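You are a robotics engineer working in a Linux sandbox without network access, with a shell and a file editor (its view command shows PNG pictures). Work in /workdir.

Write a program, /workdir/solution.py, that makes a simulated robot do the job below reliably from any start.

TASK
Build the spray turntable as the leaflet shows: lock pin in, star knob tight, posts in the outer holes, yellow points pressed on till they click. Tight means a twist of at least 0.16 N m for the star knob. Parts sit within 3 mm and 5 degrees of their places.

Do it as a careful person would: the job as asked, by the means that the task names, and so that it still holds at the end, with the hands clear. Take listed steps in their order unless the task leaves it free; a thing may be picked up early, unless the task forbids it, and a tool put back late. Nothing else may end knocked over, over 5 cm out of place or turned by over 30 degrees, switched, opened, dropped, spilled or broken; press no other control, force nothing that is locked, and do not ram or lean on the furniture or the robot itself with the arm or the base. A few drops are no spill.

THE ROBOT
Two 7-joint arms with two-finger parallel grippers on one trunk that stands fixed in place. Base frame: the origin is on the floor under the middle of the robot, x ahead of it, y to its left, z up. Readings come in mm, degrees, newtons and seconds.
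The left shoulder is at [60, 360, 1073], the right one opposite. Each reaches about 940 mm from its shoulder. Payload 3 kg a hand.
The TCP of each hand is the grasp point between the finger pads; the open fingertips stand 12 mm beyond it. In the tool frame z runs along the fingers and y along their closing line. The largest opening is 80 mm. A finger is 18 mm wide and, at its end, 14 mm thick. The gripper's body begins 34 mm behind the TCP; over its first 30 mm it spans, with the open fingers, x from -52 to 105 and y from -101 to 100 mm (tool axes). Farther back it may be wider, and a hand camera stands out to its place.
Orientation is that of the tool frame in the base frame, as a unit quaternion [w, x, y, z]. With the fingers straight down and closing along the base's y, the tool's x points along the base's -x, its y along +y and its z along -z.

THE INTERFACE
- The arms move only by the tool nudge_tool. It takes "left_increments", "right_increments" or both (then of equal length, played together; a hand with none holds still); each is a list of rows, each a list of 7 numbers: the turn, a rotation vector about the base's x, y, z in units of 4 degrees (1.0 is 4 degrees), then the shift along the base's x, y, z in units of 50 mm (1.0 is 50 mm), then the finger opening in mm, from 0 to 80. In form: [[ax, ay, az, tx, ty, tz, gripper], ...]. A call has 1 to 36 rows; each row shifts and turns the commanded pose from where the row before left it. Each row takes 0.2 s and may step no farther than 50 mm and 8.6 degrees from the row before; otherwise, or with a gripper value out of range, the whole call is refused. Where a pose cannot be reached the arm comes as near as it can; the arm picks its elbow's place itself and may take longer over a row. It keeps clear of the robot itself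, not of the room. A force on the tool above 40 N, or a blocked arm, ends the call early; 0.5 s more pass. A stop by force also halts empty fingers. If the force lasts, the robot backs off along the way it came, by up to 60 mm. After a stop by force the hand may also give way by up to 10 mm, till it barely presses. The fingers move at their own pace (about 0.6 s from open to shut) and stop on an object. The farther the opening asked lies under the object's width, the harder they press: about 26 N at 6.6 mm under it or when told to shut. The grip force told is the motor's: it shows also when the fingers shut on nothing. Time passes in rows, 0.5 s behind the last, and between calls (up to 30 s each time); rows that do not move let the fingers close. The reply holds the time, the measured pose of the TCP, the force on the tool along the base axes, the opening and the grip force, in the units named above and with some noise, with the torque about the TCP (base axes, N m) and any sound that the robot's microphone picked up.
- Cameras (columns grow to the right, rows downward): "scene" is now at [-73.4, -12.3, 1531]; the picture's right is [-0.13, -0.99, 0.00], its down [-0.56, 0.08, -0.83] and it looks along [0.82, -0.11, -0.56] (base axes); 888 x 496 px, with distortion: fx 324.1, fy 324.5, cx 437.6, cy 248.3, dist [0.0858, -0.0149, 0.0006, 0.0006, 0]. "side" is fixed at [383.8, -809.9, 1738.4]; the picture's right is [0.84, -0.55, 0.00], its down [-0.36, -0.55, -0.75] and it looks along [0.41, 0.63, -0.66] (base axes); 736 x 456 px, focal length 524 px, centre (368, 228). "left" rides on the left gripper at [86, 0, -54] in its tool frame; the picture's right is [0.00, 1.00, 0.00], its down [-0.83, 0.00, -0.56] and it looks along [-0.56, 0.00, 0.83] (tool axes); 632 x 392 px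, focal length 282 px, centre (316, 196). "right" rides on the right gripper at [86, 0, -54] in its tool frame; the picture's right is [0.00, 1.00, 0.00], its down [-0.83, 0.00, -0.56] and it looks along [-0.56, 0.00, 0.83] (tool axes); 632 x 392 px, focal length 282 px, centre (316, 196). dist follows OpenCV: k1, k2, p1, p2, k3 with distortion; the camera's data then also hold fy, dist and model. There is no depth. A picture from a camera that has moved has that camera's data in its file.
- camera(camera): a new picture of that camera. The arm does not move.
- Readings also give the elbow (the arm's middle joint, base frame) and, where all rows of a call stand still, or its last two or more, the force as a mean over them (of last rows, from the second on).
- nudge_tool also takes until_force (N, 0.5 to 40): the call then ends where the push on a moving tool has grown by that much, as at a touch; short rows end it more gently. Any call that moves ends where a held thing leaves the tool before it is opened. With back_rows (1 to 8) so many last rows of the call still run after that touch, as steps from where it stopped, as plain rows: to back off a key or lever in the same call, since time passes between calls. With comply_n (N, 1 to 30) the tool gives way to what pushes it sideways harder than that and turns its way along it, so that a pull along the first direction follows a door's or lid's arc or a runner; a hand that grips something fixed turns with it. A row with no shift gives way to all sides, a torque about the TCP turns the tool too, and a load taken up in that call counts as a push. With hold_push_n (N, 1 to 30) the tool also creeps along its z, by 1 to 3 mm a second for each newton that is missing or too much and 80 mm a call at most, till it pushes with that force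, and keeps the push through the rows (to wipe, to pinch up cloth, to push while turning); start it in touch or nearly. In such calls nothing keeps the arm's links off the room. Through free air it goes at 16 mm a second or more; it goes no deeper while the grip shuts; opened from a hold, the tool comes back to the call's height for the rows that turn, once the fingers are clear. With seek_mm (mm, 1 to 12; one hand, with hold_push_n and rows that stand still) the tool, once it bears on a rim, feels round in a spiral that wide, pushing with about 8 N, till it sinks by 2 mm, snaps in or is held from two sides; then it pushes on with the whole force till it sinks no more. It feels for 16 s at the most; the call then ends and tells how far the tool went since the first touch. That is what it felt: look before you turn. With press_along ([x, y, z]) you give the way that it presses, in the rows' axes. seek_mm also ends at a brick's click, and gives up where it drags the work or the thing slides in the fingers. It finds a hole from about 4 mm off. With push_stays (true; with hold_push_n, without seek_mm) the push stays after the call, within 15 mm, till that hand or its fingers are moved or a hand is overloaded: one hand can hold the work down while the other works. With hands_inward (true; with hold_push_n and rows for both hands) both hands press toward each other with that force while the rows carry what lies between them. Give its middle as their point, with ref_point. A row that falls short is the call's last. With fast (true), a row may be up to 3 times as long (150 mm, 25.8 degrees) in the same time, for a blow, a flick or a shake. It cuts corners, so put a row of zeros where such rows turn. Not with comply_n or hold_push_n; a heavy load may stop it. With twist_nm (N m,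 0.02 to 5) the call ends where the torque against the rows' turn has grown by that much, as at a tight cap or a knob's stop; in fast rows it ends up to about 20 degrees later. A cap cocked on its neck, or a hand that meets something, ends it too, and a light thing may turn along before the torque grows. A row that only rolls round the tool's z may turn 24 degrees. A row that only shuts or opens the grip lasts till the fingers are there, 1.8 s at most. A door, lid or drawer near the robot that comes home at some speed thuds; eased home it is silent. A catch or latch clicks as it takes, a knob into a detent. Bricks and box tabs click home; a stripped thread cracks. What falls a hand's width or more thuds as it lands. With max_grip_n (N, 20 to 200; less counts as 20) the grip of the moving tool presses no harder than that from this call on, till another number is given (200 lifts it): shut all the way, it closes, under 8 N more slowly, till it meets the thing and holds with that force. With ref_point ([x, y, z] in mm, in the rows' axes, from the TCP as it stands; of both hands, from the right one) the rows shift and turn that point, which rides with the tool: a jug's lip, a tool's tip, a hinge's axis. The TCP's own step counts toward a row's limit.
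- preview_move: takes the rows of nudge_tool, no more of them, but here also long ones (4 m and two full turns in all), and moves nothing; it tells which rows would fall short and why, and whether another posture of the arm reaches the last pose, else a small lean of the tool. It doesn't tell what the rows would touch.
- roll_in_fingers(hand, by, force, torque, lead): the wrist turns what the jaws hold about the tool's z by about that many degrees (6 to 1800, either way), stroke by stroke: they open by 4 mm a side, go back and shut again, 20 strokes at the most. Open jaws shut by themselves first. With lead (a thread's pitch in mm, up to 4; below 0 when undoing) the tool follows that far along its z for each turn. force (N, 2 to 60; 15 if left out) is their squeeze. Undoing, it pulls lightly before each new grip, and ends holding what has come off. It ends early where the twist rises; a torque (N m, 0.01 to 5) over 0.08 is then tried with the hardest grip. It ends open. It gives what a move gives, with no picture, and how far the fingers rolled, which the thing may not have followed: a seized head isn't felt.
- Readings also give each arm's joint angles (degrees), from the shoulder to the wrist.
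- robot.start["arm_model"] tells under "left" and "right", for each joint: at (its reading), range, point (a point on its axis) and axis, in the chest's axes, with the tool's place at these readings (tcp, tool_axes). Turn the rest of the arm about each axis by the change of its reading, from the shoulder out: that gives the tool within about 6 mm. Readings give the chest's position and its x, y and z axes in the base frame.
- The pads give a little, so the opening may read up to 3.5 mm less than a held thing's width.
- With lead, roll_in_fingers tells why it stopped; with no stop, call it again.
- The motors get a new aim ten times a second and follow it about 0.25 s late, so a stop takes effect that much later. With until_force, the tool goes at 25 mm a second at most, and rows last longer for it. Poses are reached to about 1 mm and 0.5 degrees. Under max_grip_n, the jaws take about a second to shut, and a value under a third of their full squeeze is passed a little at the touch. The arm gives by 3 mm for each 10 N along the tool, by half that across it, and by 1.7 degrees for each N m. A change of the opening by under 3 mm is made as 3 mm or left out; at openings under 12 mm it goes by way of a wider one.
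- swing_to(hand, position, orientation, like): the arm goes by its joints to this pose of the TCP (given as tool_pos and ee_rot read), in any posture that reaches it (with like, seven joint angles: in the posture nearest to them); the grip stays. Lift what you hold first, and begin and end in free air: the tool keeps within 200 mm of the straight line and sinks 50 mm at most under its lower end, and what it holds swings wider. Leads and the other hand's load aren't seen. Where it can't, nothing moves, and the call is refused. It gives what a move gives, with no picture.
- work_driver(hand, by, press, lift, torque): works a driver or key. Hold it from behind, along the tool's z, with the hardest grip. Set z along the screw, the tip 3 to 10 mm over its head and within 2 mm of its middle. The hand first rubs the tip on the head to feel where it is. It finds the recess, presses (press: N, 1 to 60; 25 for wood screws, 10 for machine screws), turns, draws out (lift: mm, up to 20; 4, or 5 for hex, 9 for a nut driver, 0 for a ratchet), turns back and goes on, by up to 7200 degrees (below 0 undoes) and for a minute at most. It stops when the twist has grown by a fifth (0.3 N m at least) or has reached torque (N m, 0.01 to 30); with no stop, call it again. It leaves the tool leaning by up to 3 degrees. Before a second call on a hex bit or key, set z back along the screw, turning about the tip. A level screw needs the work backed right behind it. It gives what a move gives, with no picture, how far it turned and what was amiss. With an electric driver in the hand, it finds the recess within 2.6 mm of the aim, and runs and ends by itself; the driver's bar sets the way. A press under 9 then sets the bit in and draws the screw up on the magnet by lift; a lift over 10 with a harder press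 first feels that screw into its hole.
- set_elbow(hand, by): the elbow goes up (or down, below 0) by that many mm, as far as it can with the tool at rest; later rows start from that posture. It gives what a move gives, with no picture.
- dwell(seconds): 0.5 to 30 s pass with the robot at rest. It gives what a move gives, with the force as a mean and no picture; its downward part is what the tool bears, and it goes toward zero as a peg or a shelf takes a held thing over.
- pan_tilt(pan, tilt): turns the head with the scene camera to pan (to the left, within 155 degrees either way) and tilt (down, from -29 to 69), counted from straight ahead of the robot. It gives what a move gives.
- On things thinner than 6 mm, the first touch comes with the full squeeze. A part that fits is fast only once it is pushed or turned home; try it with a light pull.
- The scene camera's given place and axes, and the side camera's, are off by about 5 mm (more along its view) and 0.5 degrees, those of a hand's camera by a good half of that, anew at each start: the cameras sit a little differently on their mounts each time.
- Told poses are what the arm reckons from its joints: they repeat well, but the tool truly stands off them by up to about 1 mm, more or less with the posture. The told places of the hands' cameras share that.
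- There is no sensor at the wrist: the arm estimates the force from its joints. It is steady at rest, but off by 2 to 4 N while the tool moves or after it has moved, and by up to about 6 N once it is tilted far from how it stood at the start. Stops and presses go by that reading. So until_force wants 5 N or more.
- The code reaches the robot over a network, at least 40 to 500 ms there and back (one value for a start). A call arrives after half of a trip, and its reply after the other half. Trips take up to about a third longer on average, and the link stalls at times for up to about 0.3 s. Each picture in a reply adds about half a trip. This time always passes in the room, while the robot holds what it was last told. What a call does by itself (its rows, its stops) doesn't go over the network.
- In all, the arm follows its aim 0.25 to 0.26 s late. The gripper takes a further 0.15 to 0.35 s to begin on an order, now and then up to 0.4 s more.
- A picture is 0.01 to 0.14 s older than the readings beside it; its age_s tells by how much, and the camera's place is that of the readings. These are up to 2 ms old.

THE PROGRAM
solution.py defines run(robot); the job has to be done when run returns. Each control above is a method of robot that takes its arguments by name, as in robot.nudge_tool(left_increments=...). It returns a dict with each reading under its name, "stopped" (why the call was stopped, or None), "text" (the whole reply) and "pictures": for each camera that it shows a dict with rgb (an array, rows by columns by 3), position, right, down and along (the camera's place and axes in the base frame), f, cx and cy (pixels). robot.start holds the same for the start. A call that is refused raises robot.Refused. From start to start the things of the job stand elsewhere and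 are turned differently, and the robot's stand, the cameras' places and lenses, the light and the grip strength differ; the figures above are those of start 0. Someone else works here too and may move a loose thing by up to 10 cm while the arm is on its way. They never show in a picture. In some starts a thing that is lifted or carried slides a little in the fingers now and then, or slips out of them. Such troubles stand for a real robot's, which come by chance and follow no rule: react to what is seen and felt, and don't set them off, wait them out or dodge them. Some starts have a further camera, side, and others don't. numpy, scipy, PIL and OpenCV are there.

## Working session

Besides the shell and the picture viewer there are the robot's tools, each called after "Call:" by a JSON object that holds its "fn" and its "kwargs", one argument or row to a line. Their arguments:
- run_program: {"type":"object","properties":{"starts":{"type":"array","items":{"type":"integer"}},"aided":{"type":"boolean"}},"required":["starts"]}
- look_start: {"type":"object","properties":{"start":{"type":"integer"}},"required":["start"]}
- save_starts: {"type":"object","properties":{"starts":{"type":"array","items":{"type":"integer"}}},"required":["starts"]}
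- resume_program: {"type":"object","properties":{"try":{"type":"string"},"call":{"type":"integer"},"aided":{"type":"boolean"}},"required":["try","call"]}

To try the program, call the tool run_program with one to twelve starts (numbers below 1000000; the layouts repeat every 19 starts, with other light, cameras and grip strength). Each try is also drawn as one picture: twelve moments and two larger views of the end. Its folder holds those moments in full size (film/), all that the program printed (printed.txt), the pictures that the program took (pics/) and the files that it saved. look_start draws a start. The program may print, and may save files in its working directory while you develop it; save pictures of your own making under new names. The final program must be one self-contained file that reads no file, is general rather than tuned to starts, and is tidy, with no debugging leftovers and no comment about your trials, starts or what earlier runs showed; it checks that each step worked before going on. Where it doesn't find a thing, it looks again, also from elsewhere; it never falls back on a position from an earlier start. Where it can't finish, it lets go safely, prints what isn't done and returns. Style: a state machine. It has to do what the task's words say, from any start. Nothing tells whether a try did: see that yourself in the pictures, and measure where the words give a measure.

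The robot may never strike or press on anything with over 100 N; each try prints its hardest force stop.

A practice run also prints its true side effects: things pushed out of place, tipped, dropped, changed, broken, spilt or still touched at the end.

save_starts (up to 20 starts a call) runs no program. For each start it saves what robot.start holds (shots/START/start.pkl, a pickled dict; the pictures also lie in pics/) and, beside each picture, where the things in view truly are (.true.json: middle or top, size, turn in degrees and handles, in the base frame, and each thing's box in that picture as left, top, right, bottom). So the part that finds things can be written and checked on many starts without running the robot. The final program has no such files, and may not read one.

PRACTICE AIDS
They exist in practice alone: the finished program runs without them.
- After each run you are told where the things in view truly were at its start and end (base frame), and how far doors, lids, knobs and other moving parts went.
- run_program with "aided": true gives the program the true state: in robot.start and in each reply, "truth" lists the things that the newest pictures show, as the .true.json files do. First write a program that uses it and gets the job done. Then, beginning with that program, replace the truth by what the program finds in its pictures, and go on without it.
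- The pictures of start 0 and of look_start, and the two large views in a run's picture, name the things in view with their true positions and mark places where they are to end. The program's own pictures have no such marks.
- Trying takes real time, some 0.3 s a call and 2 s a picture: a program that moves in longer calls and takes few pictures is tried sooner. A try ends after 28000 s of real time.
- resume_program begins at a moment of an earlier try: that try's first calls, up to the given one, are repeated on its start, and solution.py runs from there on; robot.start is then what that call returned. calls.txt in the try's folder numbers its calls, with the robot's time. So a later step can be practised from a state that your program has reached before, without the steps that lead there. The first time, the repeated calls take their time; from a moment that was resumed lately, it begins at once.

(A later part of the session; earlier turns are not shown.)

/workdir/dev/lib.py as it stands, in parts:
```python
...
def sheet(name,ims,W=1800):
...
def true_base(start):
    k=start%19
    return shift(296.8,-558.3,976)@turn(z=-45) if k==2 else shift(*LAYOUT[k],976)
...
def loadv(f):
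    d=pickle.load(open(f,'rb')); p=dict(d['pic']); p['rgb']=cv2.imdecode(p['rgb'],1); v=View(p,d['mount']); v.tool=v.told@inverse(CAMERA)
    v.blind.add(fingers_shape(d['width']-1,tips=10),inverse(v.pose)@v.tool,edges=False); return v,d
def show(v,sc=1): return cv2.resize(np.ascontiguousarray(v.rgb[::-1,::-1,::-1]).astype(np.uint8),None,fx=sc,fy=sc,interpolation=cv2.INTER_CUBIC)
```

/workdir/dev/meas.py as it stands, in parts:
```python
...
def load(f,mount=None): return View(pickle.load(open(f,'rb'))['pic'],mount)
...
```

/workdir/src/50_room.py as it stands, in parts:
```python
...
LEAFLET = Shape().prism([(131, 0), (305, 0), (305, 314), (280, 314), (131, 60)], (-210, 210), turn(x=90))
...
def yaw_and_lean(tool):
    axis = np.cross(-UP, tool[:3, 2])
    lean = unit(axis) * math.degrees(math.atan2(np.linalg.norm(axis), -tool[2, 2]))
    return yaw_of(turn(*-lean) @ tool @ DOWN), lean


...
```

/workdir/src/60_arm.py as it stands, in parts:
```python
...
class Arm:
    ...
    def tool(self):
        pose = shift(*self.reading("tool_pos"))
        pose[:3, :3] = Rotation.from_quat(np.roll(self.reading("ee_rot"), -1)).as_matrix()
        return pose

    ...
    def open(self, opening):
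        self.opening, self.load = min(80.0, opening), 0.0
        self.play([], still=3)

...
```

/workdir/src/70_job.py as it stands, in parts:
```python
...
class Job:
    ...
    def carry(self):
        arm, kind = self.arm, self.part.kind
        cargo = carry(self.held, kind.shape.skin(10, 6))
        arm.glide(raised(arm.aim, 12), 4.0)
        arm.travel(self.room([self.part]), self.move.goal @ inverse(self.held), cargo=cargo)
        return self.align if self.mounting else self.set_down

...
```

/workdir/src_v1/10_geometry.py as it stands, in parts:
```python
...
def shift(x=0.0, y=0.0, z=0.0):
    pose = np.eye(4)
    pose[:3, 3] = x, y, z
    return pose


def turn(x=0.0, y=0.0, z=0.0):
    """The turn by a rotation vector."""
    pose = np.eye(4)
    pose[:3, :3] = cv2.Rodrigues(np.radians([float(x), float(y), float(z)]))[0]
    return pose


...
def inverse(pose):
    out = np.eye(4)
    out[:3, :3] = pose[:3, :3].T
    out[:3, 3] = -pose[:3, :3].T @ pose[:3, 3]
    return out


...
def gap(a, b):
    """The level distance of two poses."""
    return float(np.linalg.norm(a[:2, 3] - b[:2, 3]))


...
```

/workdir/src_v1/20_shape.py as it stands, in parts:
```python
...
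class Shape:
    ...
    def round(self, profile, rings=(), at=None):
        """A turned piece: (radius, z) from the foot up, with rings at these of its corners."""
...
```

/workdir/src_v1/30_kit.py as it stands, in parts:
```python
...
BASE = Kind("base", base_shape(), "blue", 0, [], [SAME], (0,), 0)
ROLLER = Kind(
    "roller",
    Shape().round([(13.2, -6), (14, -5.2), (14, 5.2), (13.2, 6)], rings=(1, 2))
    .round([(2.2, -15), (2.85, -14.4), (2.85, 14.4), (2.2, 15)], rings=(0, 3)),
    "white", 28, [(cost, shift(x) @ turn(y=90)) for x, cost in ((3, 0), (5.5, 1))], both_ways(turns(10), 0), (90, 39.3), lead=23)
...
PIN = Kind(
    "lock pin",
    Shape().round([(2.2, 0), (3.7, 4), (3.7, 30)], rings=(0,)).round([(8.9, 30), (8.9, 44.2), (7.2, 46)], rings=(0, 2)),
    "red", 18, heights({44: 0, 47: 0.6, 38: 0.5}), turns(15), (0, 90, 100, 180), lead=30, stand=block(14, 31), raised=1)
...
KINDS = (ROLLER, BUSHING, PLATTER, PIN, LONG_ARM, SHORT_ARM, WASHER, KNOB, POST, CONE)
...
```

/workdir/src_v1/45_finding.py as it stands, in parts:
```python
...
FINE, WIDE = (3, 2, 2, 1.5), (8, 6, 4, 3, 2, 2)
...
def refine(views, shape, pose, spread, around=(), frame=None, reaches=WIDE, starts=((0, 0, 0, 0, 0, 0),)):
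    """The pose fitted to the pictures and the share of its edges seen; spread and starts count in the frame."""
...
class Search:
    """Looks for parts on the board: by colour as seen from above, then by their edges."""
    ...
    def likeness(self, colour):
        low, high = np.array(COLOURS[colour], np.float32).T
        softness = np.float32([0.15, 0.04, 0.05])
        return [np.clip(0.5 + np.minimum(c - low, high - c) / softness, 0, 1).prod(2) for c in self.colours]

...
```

```bash
cd /workdir; cat > dev/log.sh <<'E'
#!/bin/bash
# log.sh run [pattern-from] [lines]
awk -v p="${2:-.}" '$0~p{f=1} f' runs/$1/printed.txt | grep -v "^      pic\|^    [a-z ]* \[" | sed -e "s/the commanded pose now lies.*got//; s/the commanded pose is now the measured one//; s/the force on the tool changed by as much as was asked/TOUCH/; s/it sank and bears again, or is held from two sides/SANK/; s/the torque grew by the amount asked/TWIST/; s/stopped in //; s/\['hold_push_n', 'seek_mm', 'press_along'\]/SEEK/; s/\['until_force'\]//; s/tool went since the first touch//" | cut -c1-190 | head -${3:-60}
E
chmod +x dev/log.sh; for s in 1 0 2 11; do echo "== $s"; grep -v "^ \|^\[" runs/012_start$s/printed.txt | cut -c1-120 | grep -v ^stroke | head -20; done; dev/log.sh 012_start1 "choose == star" 16;  dev/log.sh 012_start0 "choose == long" 26; dev/log.sh 012_start11 "choose" 14
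```

```text
== 1
roller 1 in its fork: off by 1.0 mm, 0.3 degrees, share 0.77
roller 2 in its fork: off by 0.6 mm, 0.3 degrees, share 0.85
roller 3 in its fork: off by 0.6 mm, 0.2 degrees, share 0.76
roller 4 in its fork: off by 0.5 mm, 0.4 degrees, share 0.78
bushing on the spindle: off by 0.9 mm, 0.6 degrees, share 0.86
platter on the bushing: off by 0.7 mm, 0.3 degrees, share 0.63
lock pin in: off by 0.5 mm, 0.7 degrees, share 0.77
long arm in the hub: off by 0.6 mm, 0.4 degrees, share 0.88
carry: the part has left the fingers
short arm in the hub: off by 0.3 mm, 0.5 degrees, share 0.81
washer on the spindle: off by 0.8 mm, 1.2 degrees, share 0.81
carry: the part has left the fingers
giving up: star knob tight did not work in 6 tries
not done: star knob tight; post 1 in its outer hole; post 2 in its outer hole; post 3 in its outer hole; post 4 in its o
== 0
roller 1 in its fork: off by 1.2 mm, 0.5 degrees, share 0.78
roller 2 in its fork: off by 0.3 mm, 0.8 degrees, share 0.59
roller 3 in its fork: off by 0.8 mm, 0.7 degrees, share 0.81
roller 4 in its fork: off by 0.9 mm, 0.5 degrees, share 0.79
bushing on the spindle: off by 1.6 mm, 1.4 degrees, share 0.71
platter on the bushing: off by 2.0 mm, 0.2 degrees, share 0.57
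lock pin in: off by 0.3 mm, 0.4 degrees, share 0.82
long arm in the hub: off by 3.8 mm, 3.8 degrees, share 0.39
verify: the long arm is not seen in its seat
giving up: long arm in the hub did not work in 6 tries
not done: long arm in the hub; short arm in the hub; washer on the spindle; star knob tight; post 1 in its outer hole; p
== 2
roller 1 in its fork: off by 0.9 mm, 0.1 degrees, share 0.80
roller 2 in its fork: off by 1.4 mm, 0.4 degrees, share 0.86
roller 3 in its fork: off by 0.5 mm, 0.1 degrees, share 0.81
roller 4 in its fork: off by 0.7 mm, 0.6 degrees, share 0.81
bushing on the spindle: off by 0.5 mm, 0.7 degrees, share 0.85
platter on the bushing: off by 1.3 mm, 0.6 degrees, share 0.66
lock pin in: off by 1.0 mm, 0.4 degrees, share 0.75
the long arm stopped 8.2 mm short of its seat
align: the long arm is not seen in the fingers
giving up: no recovery
not done: long arm in the hub; short arm in the hub; washer on the spindle; star knob tight; post 1 in its outer hole; p
== 11
the roller stopped 15.3 mm short of its seat
align: the roller is not seen in the fingers
giving up: no recovery
not done: roller 1 in its fork; roller 2 in its fork; roller 3 in its fork; roller 4 in its fork; bushing on the spindle
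[392 t602 c0.2] choose == star knob tight: left cost 0.0 grip [ 0.  0. 24.] yaw -30 lean 0 -> yaw -0 lean 0 mounting True
      approach q0.78 d [-0.32 -0.25  0.  ] r [-0.   -0.    0.12]
[395 t606 c0.3] approach err [ 0.11 -0.68  0.42] tilt 0
[400 t613 c0.0] grasp w 33.9 gf 39 q [ 21.   5.  -7. 123.   1.  51. -16.]
      #403 [] ['row 6 (left hand): the held thing left the tool; '] [598.4, 110.4, 1092.2] [-1.3, -0.6, 1.0]
carry: the part has left the fingers
[405 t621 c0.0] recover 
[441 t668 c6.2] survey 
[441 t668 c0.0] choose 
[477 t723 c6.4] survey 
[477 t723 c0.0] choose 
[513 t776 c5.7] survey 
[513 t776 c0.0] choose 
[549 t829 c5.7] survey 
[549 t829 c0.0] choose 
[587 t884 c6.3] survey 
[230 t391 c0.3] choose == long arm in the hub: right cost 21.2 grip [75.79  0.   23.89] yaw -180 lean 40 -> yaw -90 lean 40 mounting True
      approach q0.51 d [-1.14  0.63  0.  ] r [-0.    0.    0.03]
[235 t407 c0.4] approach err [99.52  0.91  0.32] tilt 0
[241 t416 c0.0] grasp w 23.5 gf 26 q [ -32.   35.   25.   99.  -20.   10. -178.]
[245 t437 c0.1] carry 
      sight_held q0.49 d [-0.65  0.4   0.02] r [0.18 0.01 0.13]
      sight_held q0.51 d [ -0.61 -12.07   0.17] r [0.07 0.3  0.12]
      sight_host q0.70 d [-0.41 -0.07  0.34] r [ 0.    0.   -0.05]
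[251 t444 c0.4] align inhand [ 0.12 -0.47  0.38  0.09  0.18 -0.09] seat [-0.41 -0.07  0.34]
      #252  ["row 17 (right hand): TOUCH; "] [755.3, -161.7, 1066.7] [-1.2, -0.3, 3.7]
      #254 SEEK ['the right : [-1.9, 5.1, -2.3]', 'row 3 (right hand): SANK; '] [753.3, -156.3, 1064.6] [-1.9, -0.8, 3.0]
      sight_held q0.14 d [-0.23 -0.06 -0.5 ] r [-0.29  0.01  0.  ]
      sight_held q0.32 d [-0.54 -3.14 24.22] r [15.14 -0.22  0.75]
[255 t462 c0.4] insert inhand [ 0.12 -0.47  0.38  0.09  0.18 -0.09] seat [-0.41 -0.07  0.34] at [-0.8   4.56 -1.02] q [-17.  32.  33.  86.  25.  60.  90.]
[258 t467 c0.0] release 
      sight_host q0.56 d [-0.54 -0.23  0.29] r [ 0.   -0.   -0.01]
      verify q0.39 d [-1.33 -0.19  3.33] r [ 0.24 -3.79  1.23]
long arm in the hub: off by 3.8 mm, 3.8 degrees, share 0.39
verify: the long arm is not seen in its seat
[261 t472 c0.0] recover 
[297 t531 c9.2] survey 
[297 t531 c0.0] choose 
[333 t597 c8.5] survey 
[333 t597 c0.0] choose 
[371 t664 c9.1] survey 
[371 t664 c0.0] choose 
[52 t78 c1.0] choose == roller 1 in its fork: right cost 9.9 grip [11.41  0.    1.04] yaw -2 lean 14 -> yaw -2 lean 22 mounting True
      approach q0.54 d [-0.56  1.68  0.  ] r [ 0.    0.   -0.45]
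[55 t94 c0.4] approach err [0.28 0.72 0.52] tilt 90
[64 t107 c0.0] grasp w 27.3 gf 34 q [40. 48.  1. 61. -0. 58. 43.]
[67 t113 c0.1] carry 
      sight_held q0.67 d [-0.17 -0.23  0.71] r [0.   0.07 0.05]
      sight_held q0.73 d [-0.79 -0.38  1.01] r [-0.01 -0.45  0.42]
      sight_host q0.47 d [-1.41  0.96  0.2 ] r [-0.   -0.   -0.23]
[69 t115 c0.3] align inhand [ 0.02  0.02 -0.76 -0.    0.08 -0.02] seat [-1.41  0.71  0.2 ]
      #70  ["row 7 (right hand): TOUCH; "] [814.8, -38.8, 1040.5] [-1.9, 1.0, 1.1]
      #71  ["row 6 (right hand): TOUCH; "] [815.3, -38.7, 1040.2] [-1.9, 0.1, 0.9]
      #72 SEEK ['the right : [2.5, 0.9, -8.3]', 'row 3 (right hand): SANK; '] [817.3, -38.1, 1032.1] [-2.5, -1.2, 0.6]
      sight_held q0.38 d [-0.07 -0.19  0.09] r [0.01 0.33 0.12]
      sight_held q0.52 d [-2.83 -0.68  1.91] r [ 0.94 17.53  6.39]
```

```bash
cd /workdir && for s in 0 2 11; do echo "== $s"; awk '/survey/{f=1} f' runs/012_start$s/printed.txt | head -22 | cut -c1-170 | grep -v point; done; grep -n "pic" runs/012_start0/printed.txt | head -12 | tr '\n' ' '; grep -n "pic" runs/012_start2/printed.txt | head -12 | tr '\n' ' '
```

```text
== 0
[52 t79 c11.7] survey 
    base [ 0.  -0.  50.7] lean 0 err ?
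    platter [125.79 315.    17.85] lean 0 err [0.58 0.2  0.16] tilt 0
    roller [-78.95 385.33  14.  ] lean 90 err [0.75 0.28 0.31] tilt 90
    roller [-79.13 327.03  14.  ] lean 90 err [ 0.64 -0.01  0.31] tilt 90
    roller [-79.12 268.92  14.  ] lean 90 err [ 0.72 -0.12  0.31] tilt 90
    roller [-79.1  210.71  14.  ] lean 90 err [ 0.82 -0.33  0.32] tilt 90
    star knob [ -9.83 261.78  13.4 ] lean 0 err [ 0.02 -0.18  0.71] tilt 0
    post [ -84.94 -274.61   23.  ] lean 0 err [0.57 0.34 0.33] tilt 0
    post [ -28.48 -274.61   23.  ] lean 0 err [1.04 0.4  0.32] tilt 0
    post [  97.21 -274.46    9.85] lean 90 err [ 14.72   0.71 -12.83] tilt 0
    post [  36.83 -274.53    9.85] lean 90 err [ 10.34   0.56 -12.83] tilt 0
    lock pin [ -9.22 199.57  24.  ] lean 0 err [ 0.71 -0.39  0.31] tilt 0
    bushing [ -9.26 385.11  20.  ] lean 0 err [0.45 0.14 0.31] tilt 0
    washer [ -9.15 326.54   9.  ] lean 0 err [ 0.63 -0.42  0.31] tilt 0
    long arm [ 150.01 -394.95    9.  ] lean 0 err [100.67   0.28   0.32] tilt 0
    short arm [  15.62 -334.7     9.  ] lean 0 err [1.2  0.37 0.32] tilt 0
    base [755.17 -84.95 976.32] yaw 0.07 left [ 0.46 -0.17  4.35 -0.11 -0.2   0.24] right [-1.16 -0.72 -1.67 -0.52  0.26 -0.03]
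== 2
[34 t60 c10.9] survey 
    base [-0.   0.  50.7] lean 0 err ?
    platter [126.6  315.03  17.85] lean 0 err [ 1.46 -0.23  1.14] tilt 0
    roller [-78.77 385.57  14.  ] lean 90 err [0.86 0.74 1.29] tilt 90
    roller [-79.26 210.86  14.  ] lean 90 err [0.14 0.38 1.29] tilt 90
    roller [-79.1 269.   14. ] lean 90 err [0.31 0.44 1.29] tilt 90
    roller [-79.37 327.25  14.  ] lean 90 err [0.24 0.87 1.29] tilt 90
    star knob [ -9.2  262.12  13.4 ] lean 0 err [0.94 0.21 1.69] tilt 0
    post [ -85.22 -274.93   23.  ] lean 0 err [0.87 0.62 1.3 ] tilt 0
    post [  83.98 -275.1    23.  ] lean 0 err [1.56 0.03 1.3 ] tilt 0
    post [ -28.92 -274.9    23.  ] lean 0 err [0.76 0.9  1.3 ] tilt 0
    post [  27.55 -275.02   23.  ] lean 0 err [ 0.66 -0.07  1.3 ] tilt 0
    lock pin [ -9.06 199.66  24.  ] lean 0 err [ 0.93 -0.12  1.29] tilt 0
    bushing [ -9.11 385.17  20.  ] lean 0 err [0.89 0.27 1.29] tilt 0
    washer [ -9.01 326.94   9.  ] lean 0 err [ 0.85 -0.03  1.29] tilt 0
    long arm [ 109.91 -395.71    9.  ] lean 0 err [ 42.74 -42.68   1.3 ] tilt 0
    short arm [  14.9  -335.17    9.  ] lean 0 err [0.22 0.27 1.3 ] tilt 0
    base [ 297.35 -557.89  977.29] yaw -44.92 right [ 0.36 -1.7  -6.13 -0.24  0.12 -0.07]
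== 11
[52 t78 c11.7] survey 
    base [ 0.  -0.  50.7] lean 0 err ?
    platter [126.01 315.16  17.85] lean 0 err [ 1.02 -0.32  0.36] tilt 0
    roller [-79.21 268.8   14.  ] lean 90 err [ 0.79 -0.64  0.52] tilt 90
    roller [-78.97 385.61  14.  ] lean 90 err [1.05 0.16 0.51] tilt 90
    roller [-79.14 210.49  14.  ] lean 90 err [ 0.84 -0.95  0.52] tilt 90
    roller [-79.06 327.23  14.  ] lean 90 err [ 0.94 -0.22  0.52] tilt 90
    star knob [ -9.44 262.08  13.4 ] lean 0 err [ 0.55 -0.38  0.91] tilt 0
    post [ -84.93 -274.12   23.  ] lean 0 err [-0.04  0.43  0.52] tilt 0
    post [ -28.53 -273.96   23.  ] lean 0 err [0.36 0.58 0.52] tilt 0
    post [  85.14 -274.33   23.  ] lean 0 err [2.03 0.19 0.52] tilt 0
    post [  28.38 -274.16   23.  ] lean 0 err [1.27 0.37 0.52] tilt 0
    lock pin [ -8.89 199.33  24.  ] lean 0 err [ 1.09 -1.13  0.51] tilt 0
    bushing [ -9.02 385.26  20.  ] lean 0 err [ 1.   -0.2   0.51] tilt 0
    washer [ -9.12 327.04   9.  ] lean 0 err [ 0.89 -0.42  0.51] tilt 0
    long arm [ 151.77 -396.09    9.  ] lean 0 err [101.64  -1.58   0.51] tilt 0
    short arm [  15.31 -334.71    9.  ] lean 0 err [ 0.19 -0.17  0.52] tilt 0
    base [754.94 -35.46 976.52] yaw -0.01 left [-2.61 -1.48 -2.43 -0.47  0.47  0.01] right [-0.81 -1.28 -2.14 -0.41  0.07  0.14]
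2:      pic 6 3:      pic 10 4:      pic 14 5:      pic 18 6:      pic 22 7:      pic 26 8:      pic 32 9:      pic 36 10:      pic 40 11:      pic 44 12:      pic 48 13:      pic 52 2:      pic 6 3:      pic 10 4:      pic 14 5:      pic 18 6:      pic 22 7:      pic 26 8:      pic 30 9:      pic 34 33:      pic 37 38:      pic 51 44:      pic 58 49:      pic 62 
```

```bash
cd /workdir && cat > dev/t5.py <<'E'
exec(open('/workdir/dev/lib.py').read())
ims=[]
for R,ns,sf in (('runs/012_start0/',(48,52),'s052'),('runs/012_start2/',(30,34),'s034')):
    vs=[loadv(R+'v%03d.pkl'%n)[0] for n in ns]
    B=pickle.load(open(R+sf+'.pkl','rb'))['parts'][0][1]
    S=Search(vs,B,[(LEAFLET,B),(BASE.shape,B)])
    im=S.likeness('beech')
    g=lambda a: cv2.cvtColor(np.uint8(a*255),cv2.COLOR_GRAY2BGR)
    ims+=[show(v) for v in vs]+[g(im[0][::-1,::-1])]
sheet('a',ims,1900)
E
python3 dev/t5.py
```

```text
(no output)
```

View /workdir/pics/a.png

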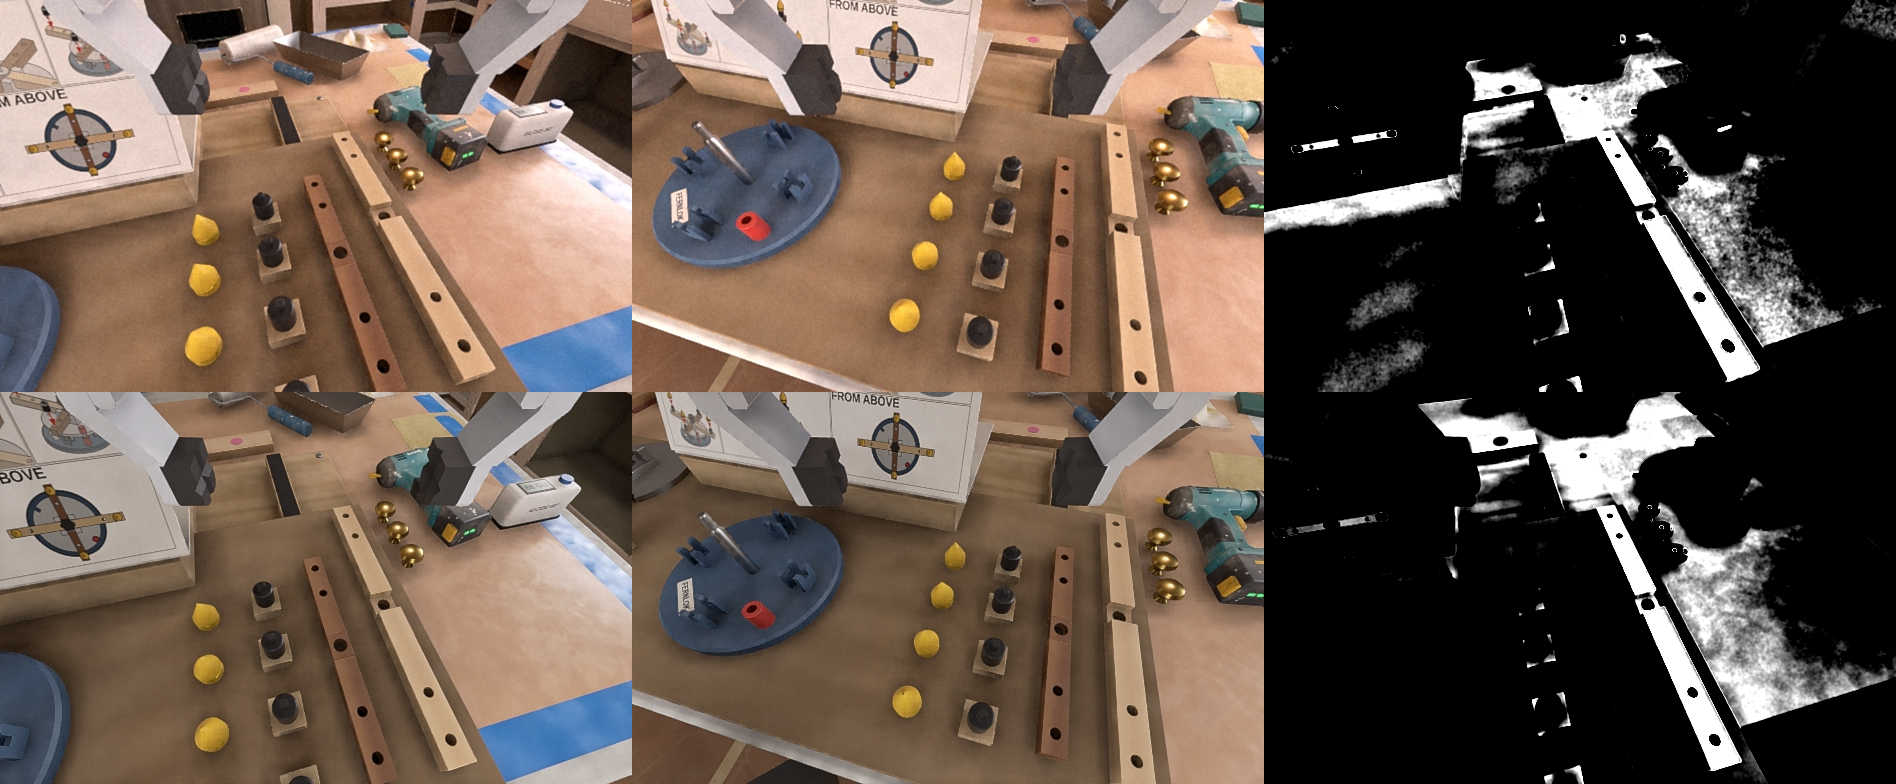

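```bash
cd /workdir && cat > dev/t6.py <<'E'
exec(open('/workdir/dev/lib.py').read())
NAMES = {'roller': 'nylon roller', 'bushing': 'bronze bushing', 'platter': 'platter', 'lock pin': 'lock pin', 'long arm': 'long arm', 'short arm': 'short arm', 'washer': 'thick washer', 'star knob': 'star knob', 'post': 'riser post', 'point': 'cone point'}
K={k.name:k for k in KINDS+(BASE,)}
for R in sys.argv[1:]:
    st=int(R.split('start')[1]); TB=true_base(st); print(R)
    for f in sorted(glob.glob('runs/'+R+'/v*.pkl')):
        d=pickle.load(open(f,'rb'))
        if d['state']!='align' or d['kind'] not in ('roller','bushing','lock pin','washer','star knob'): continue
        v,d=loadv(f); kind=K[d['kind']]; pose=v.tool@d['held']
        T=[t for t in d['truth'] if t['name']==NAMES[kind.name]]
        if not T: continue
        t=min(T,key=lambda t:np.linalg.norm(carry(pose,kind.middle)-t['centre']))
        yaw,lean=yaw_and_lean(v.tool); Rl=turn(z=yaw)[:3,:3]
        fo,q=refine([v],kind.shape,pose,(0.5,0.5,0.5,0.2,1,0.2),(),v.tool,(4,)+FINE)
        e0=(carry(pose,kind.middle)-t['centre'])@Rl; e1=(carry(fo,kind.middle)-t['centre'])@Rl
        B=d['parts'][0][1]; ar=[(K[n].shape,p) for n,p in d['parts'][1:] if gap(p,B)<100]+[(kind.shape,fo)]
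        seat=inverse(TB)@shift(*t['centre']); seat[2,3]=40 if kind is ROLLER else 90 if kind is not PIN else 50
        out=[]
        for sz in (0.02,3):
            h,qh=refine([v],BASE.shape,B,(1,1,sz,0.01,0.01,1),ar)
            out.append(((h@seat)[:3,3]-(TB@seat)[:3,3])@Rl)
        print(f[-7:-4],'%-9s'%kind.name,'lean%3.0f'%np.linalg.norm(lean),'held0',e0.round(1),'held',e1.round(1),'q%.2f'%q,'| B0',(((B@seat)[:3,3]-(TB@seat)[:3,3])@Rl).round(1),'zfix',out[0].round(1),'zfree',out[1].round(1),'q%.2f'%qh,'| rel',(e1-out[0])[:2].round(1),(e1-out[1])[:2].round(1))
E
python3 dev/t6.py 012_start1 012_start0 012_start2 012_start11
```

```text
012_start1
068 roller    lean  0 held0 [-0.9  0.1 -0.5] held [-0.5  0.1  0.4] q0.73 | B0 [-0.2 -0.2  0. ] zfix [-0.5 -0.4  0. ] zfree [-0.5 -0.4 -0.1] q0.50 | rel [-0.1  0.5] [-0.1  0.5]
092 roller    lean  0 held0 [ 0.3 -0.9 -0.9] held [ 0.2 -0.9 -0.2] q0.78 | B0 [-0.2  0.1  0. ] zfix [-0.1 -0.8  0. ] zfree [-0.  -0.8 -1.8] q0.49 | rel [ 0.3 -0.1] [ 0.2 -0.1]
117 roller    lean  1 held0 [1.  0.2 0.4] held [0.8 0.2 0.6] q0.73 | B0 [ 0.2 -0.3  0. ] zfix [-0.2 -0.2  0. ] zfree [-0.2 -0.2 -0.4] q0.52 | rel [1.  0.4] [1.  0.4]
144 roller    lean  0 held0 [ 0.9  0.3 -0.6] held [1.2 0.4 0.2] q0.73 | B0 [0.2 0.1 0. ] zfix [0.2 0.5 0. ] zfree [ 0.2  0.5 -0.3] q0.49 | rel [ 1.1 -0.1] [ 1.  -0.1]
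165 bushing   lean  0 held0 [ 0.1 -0.9  0.4] held [-0.3 -0.9  1. ] q0.83 | B0 [-0.1 -0.2  0. ] zfix [ 0.1 -0.3  0. ] zfree [ 0.1 -0.4 -0.9] q0.67 | rel [-0.4 -0.5] [-0.4 -0.5]
211 lock pin  lean  0 held0 [0.8 0.1 0.1] held [0.9 0.2 0.5] q0.74 | B0 [-0.2 -0.1  0. ] zfix [-0.9 -0.3  0. ] zfree [-0.8 -0.2 -1.3] q0.65 | rel [1.8 0.5] [1.7 0.4]
382 washer    lean  0 held0 [1.  0.1 0.7] held [0.5 0.2 0.6] q0.77 | B0 [-0.1 -0.2  0. ] zfix [-0.  -0.3  0. ] zfree [-0.4 -0.1 -1.3] q0.85 | rel [0.6 0.4] [0.9 0.3]
012_start0
065 roller    lean 22 held0 [0.7 0.7 0.1] held [0.1 0.4 0.3] q0.75 | B0 [0.2 0.1 0.3] zfix [-0.5  0.3  0.3] zfree [-0.4  0.5 -0.7] q0.48 | rel [0.6 0. ] [ 0.4 -0.1]
090 roller    lean 14 held0 [-0.2 -0.   0.8] held [-0.4 -0.   0.7] q0.71 | B0 [-0.1  0.1  0.3] zfix [0.  0.3 0.3] zfree [0.  0.3 0.3] q0.48 | rel [-0.5 -0.3] [-0.4 -0.3]
116 roller    lean 20 held0 [ 1.1  0.3 -0.8] held [ 1.8 -0.1 -0.7] q0.53 | B0 [ 0.1 -0.3  0.3] zfix [ 0.1 -0.2  0.3] zfree [ 0.1 -0.2  0.3] q0.52 | rel [1.7 0.1] [1.7 0.1]
118 roller    lean 20 held0 [-0.7 -0.3  1. ] held [-0.5 -0.3  1. ] q0.68 | B0 [ 0.  -0.3  0.3] zfix [-0.3 -0.1  0.3] zfree [-0.1 -0.1 -0. ] q0.50 | rel [-0.3 -0.1] [-0.4 -0.1]
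140 roller    lean 10 held0 [1.6 0.1 0.6] held [0.6 0.2 0.9] q0.74 | B0 [ 0.2 -0.   0.3] zfix [0.4 0.  0.3] zfree [0.4 0.  0.3] q0.51 | rel [0.3 0.1] [0.2 0.2]
167 bushing   lean 20 held0 [-0.1  0.8  1.2] held [-0.1  0.9  0.9] q0.80 | B0 [0.1 0.1 0.3] zfix [-0.   0.6  0.3] zfree [ 0.3  0.5 -0.5] q0.53 | rel [-0.1  0.4] [-0.3  0.4]
219 lock pin  lean 20 held0 [1.  0.2 0.4] held [0.7 0.1 0. ] q0.69 | B0 [0.2 0.2 0.3] zfix [-0.1  0.6  0.3] zfree [-0.2  0.6  1. ] q0.61 | rel [ 0.9 -0.4] [ 1.  -0.4]
012_start2
051 roller    lean  0 held0 [-0.2  0.7  1. ] held [-0.2  0.8  1.3] q0.74 | B0 [0.1 0.8 1.3] zfix [-0.6  0.6  1.3] zfree [-0.5  0.6 -0. ] q0.51 | rel [0.4 0.1] [0.3 0.2]
074 roller    lean  0 held0 [0.2 0.3 1.9] held [0.  0.3 1.7] q0.79 | B0 [ 0.7 -0.   1.3] zfix [ 0.1 -0.3  1.3] zfree [ 0.1 -0.3 -0.2] q0.51 | rel [-0.1  0.6] [-0.1  0.6]
094 roller    lean  0 held0 [-0.2  0.1  0.6] held [-0.2  0.   1.5] q0.74 | B0 [-0.7  0.2  1.3] zfix [-1.3  0.2  1.3] zfree [-1.2  0.2  0.5] q0.54 | rel [ 1.1 -0.2] [ 1.  -0.1]
118 roller    lean 22 held0 [-1.3 -0.8  1.4] held [-1.4 -0.9  1.8] q0.80 | B0 [-0.1 -0.6  1.3] zfix [-1.3 -1.   1.3] zfree [-1.2 -1.   1. ] q0.48 | rel [-0.1  0.1] [-0.2  0.1]
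140 bushing   lean  0 held0 [0.9 1.1 1.3] held [0.  0.9 1.6] q0.66 | B0 [0.1 0.7 1.3] zfix [-0.2  0.7  1.3] zfree [-0.2  0.7  0.5] q0.71 | rel [0.2 0.2] [0.2 0.2]
144 bushing   lean  1 held0 [-1.6  1.3  2.9] held [-1.6  1.3  3. ] q0.86 | B0 [0.1 0.7 1.3] zfix [-0.1  0.8  1.3] zfree [-0.1  0.8  0.5] q0.69 | rel [-1.5  0.5] [-1.5  0.5]
193 lock pin  lean 10 held0 [1.  0.7 1.3] held [0.6 0.7 1. ] q0.78 | B0 [0.2 0.6 1.3] zfix [-0.6  0.3  1.3] zfree [-0.5  0.3  0.5] q0.67 | rel [1.3 0.4] [1.1 0.4]
012_start11
068 roller    lean 22 held0 [-0.8  1.2  1.2] held [-1.   0.9  1.9] q0.67 | B0 [-0.  -0.5  0.5] zfix [-1.5  0.2  0.5] zfree [-1.5  0.2  0.9] q0.48 | rel [0.5 0.7] [0.5 0.8]
075 roller    lean 23 held0 [-3.2 -0.4  3.1] held [-3.1 -0.5  3.1] q0.48 | B0 [-0.  -0.5  0.5] zfix [-1.5  0.1  0.5] zfree [-1.5  0.1  0.9] q0.49 | rel [-1.6 -0.6] [-1.5 -0.6]
081 roller    lean 28 held0 [-1.4  0.4  2.3] held [-1.3  0.4  2.3] q0.45 | B0 [-0.  -0.5  0.5] zfix [-1.9 -0.   0.5] zfree [-1.9 -0.   0.7] q0.55 | rel [0.6 0.5] [0.6 0.5]
083 roller    lean 35 held0 [-1.1 -0.4  1.9] held [-1.1 -0.2  2.1] q0.26 | B0 [-0.  -0.5  0.5] zfix [-1.6 -0.1  0.5] zfree [-1.6 -0.2  0.6] q0.61 | rel [ 0.5 -0. ] [ 0.6 -0. ]
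```

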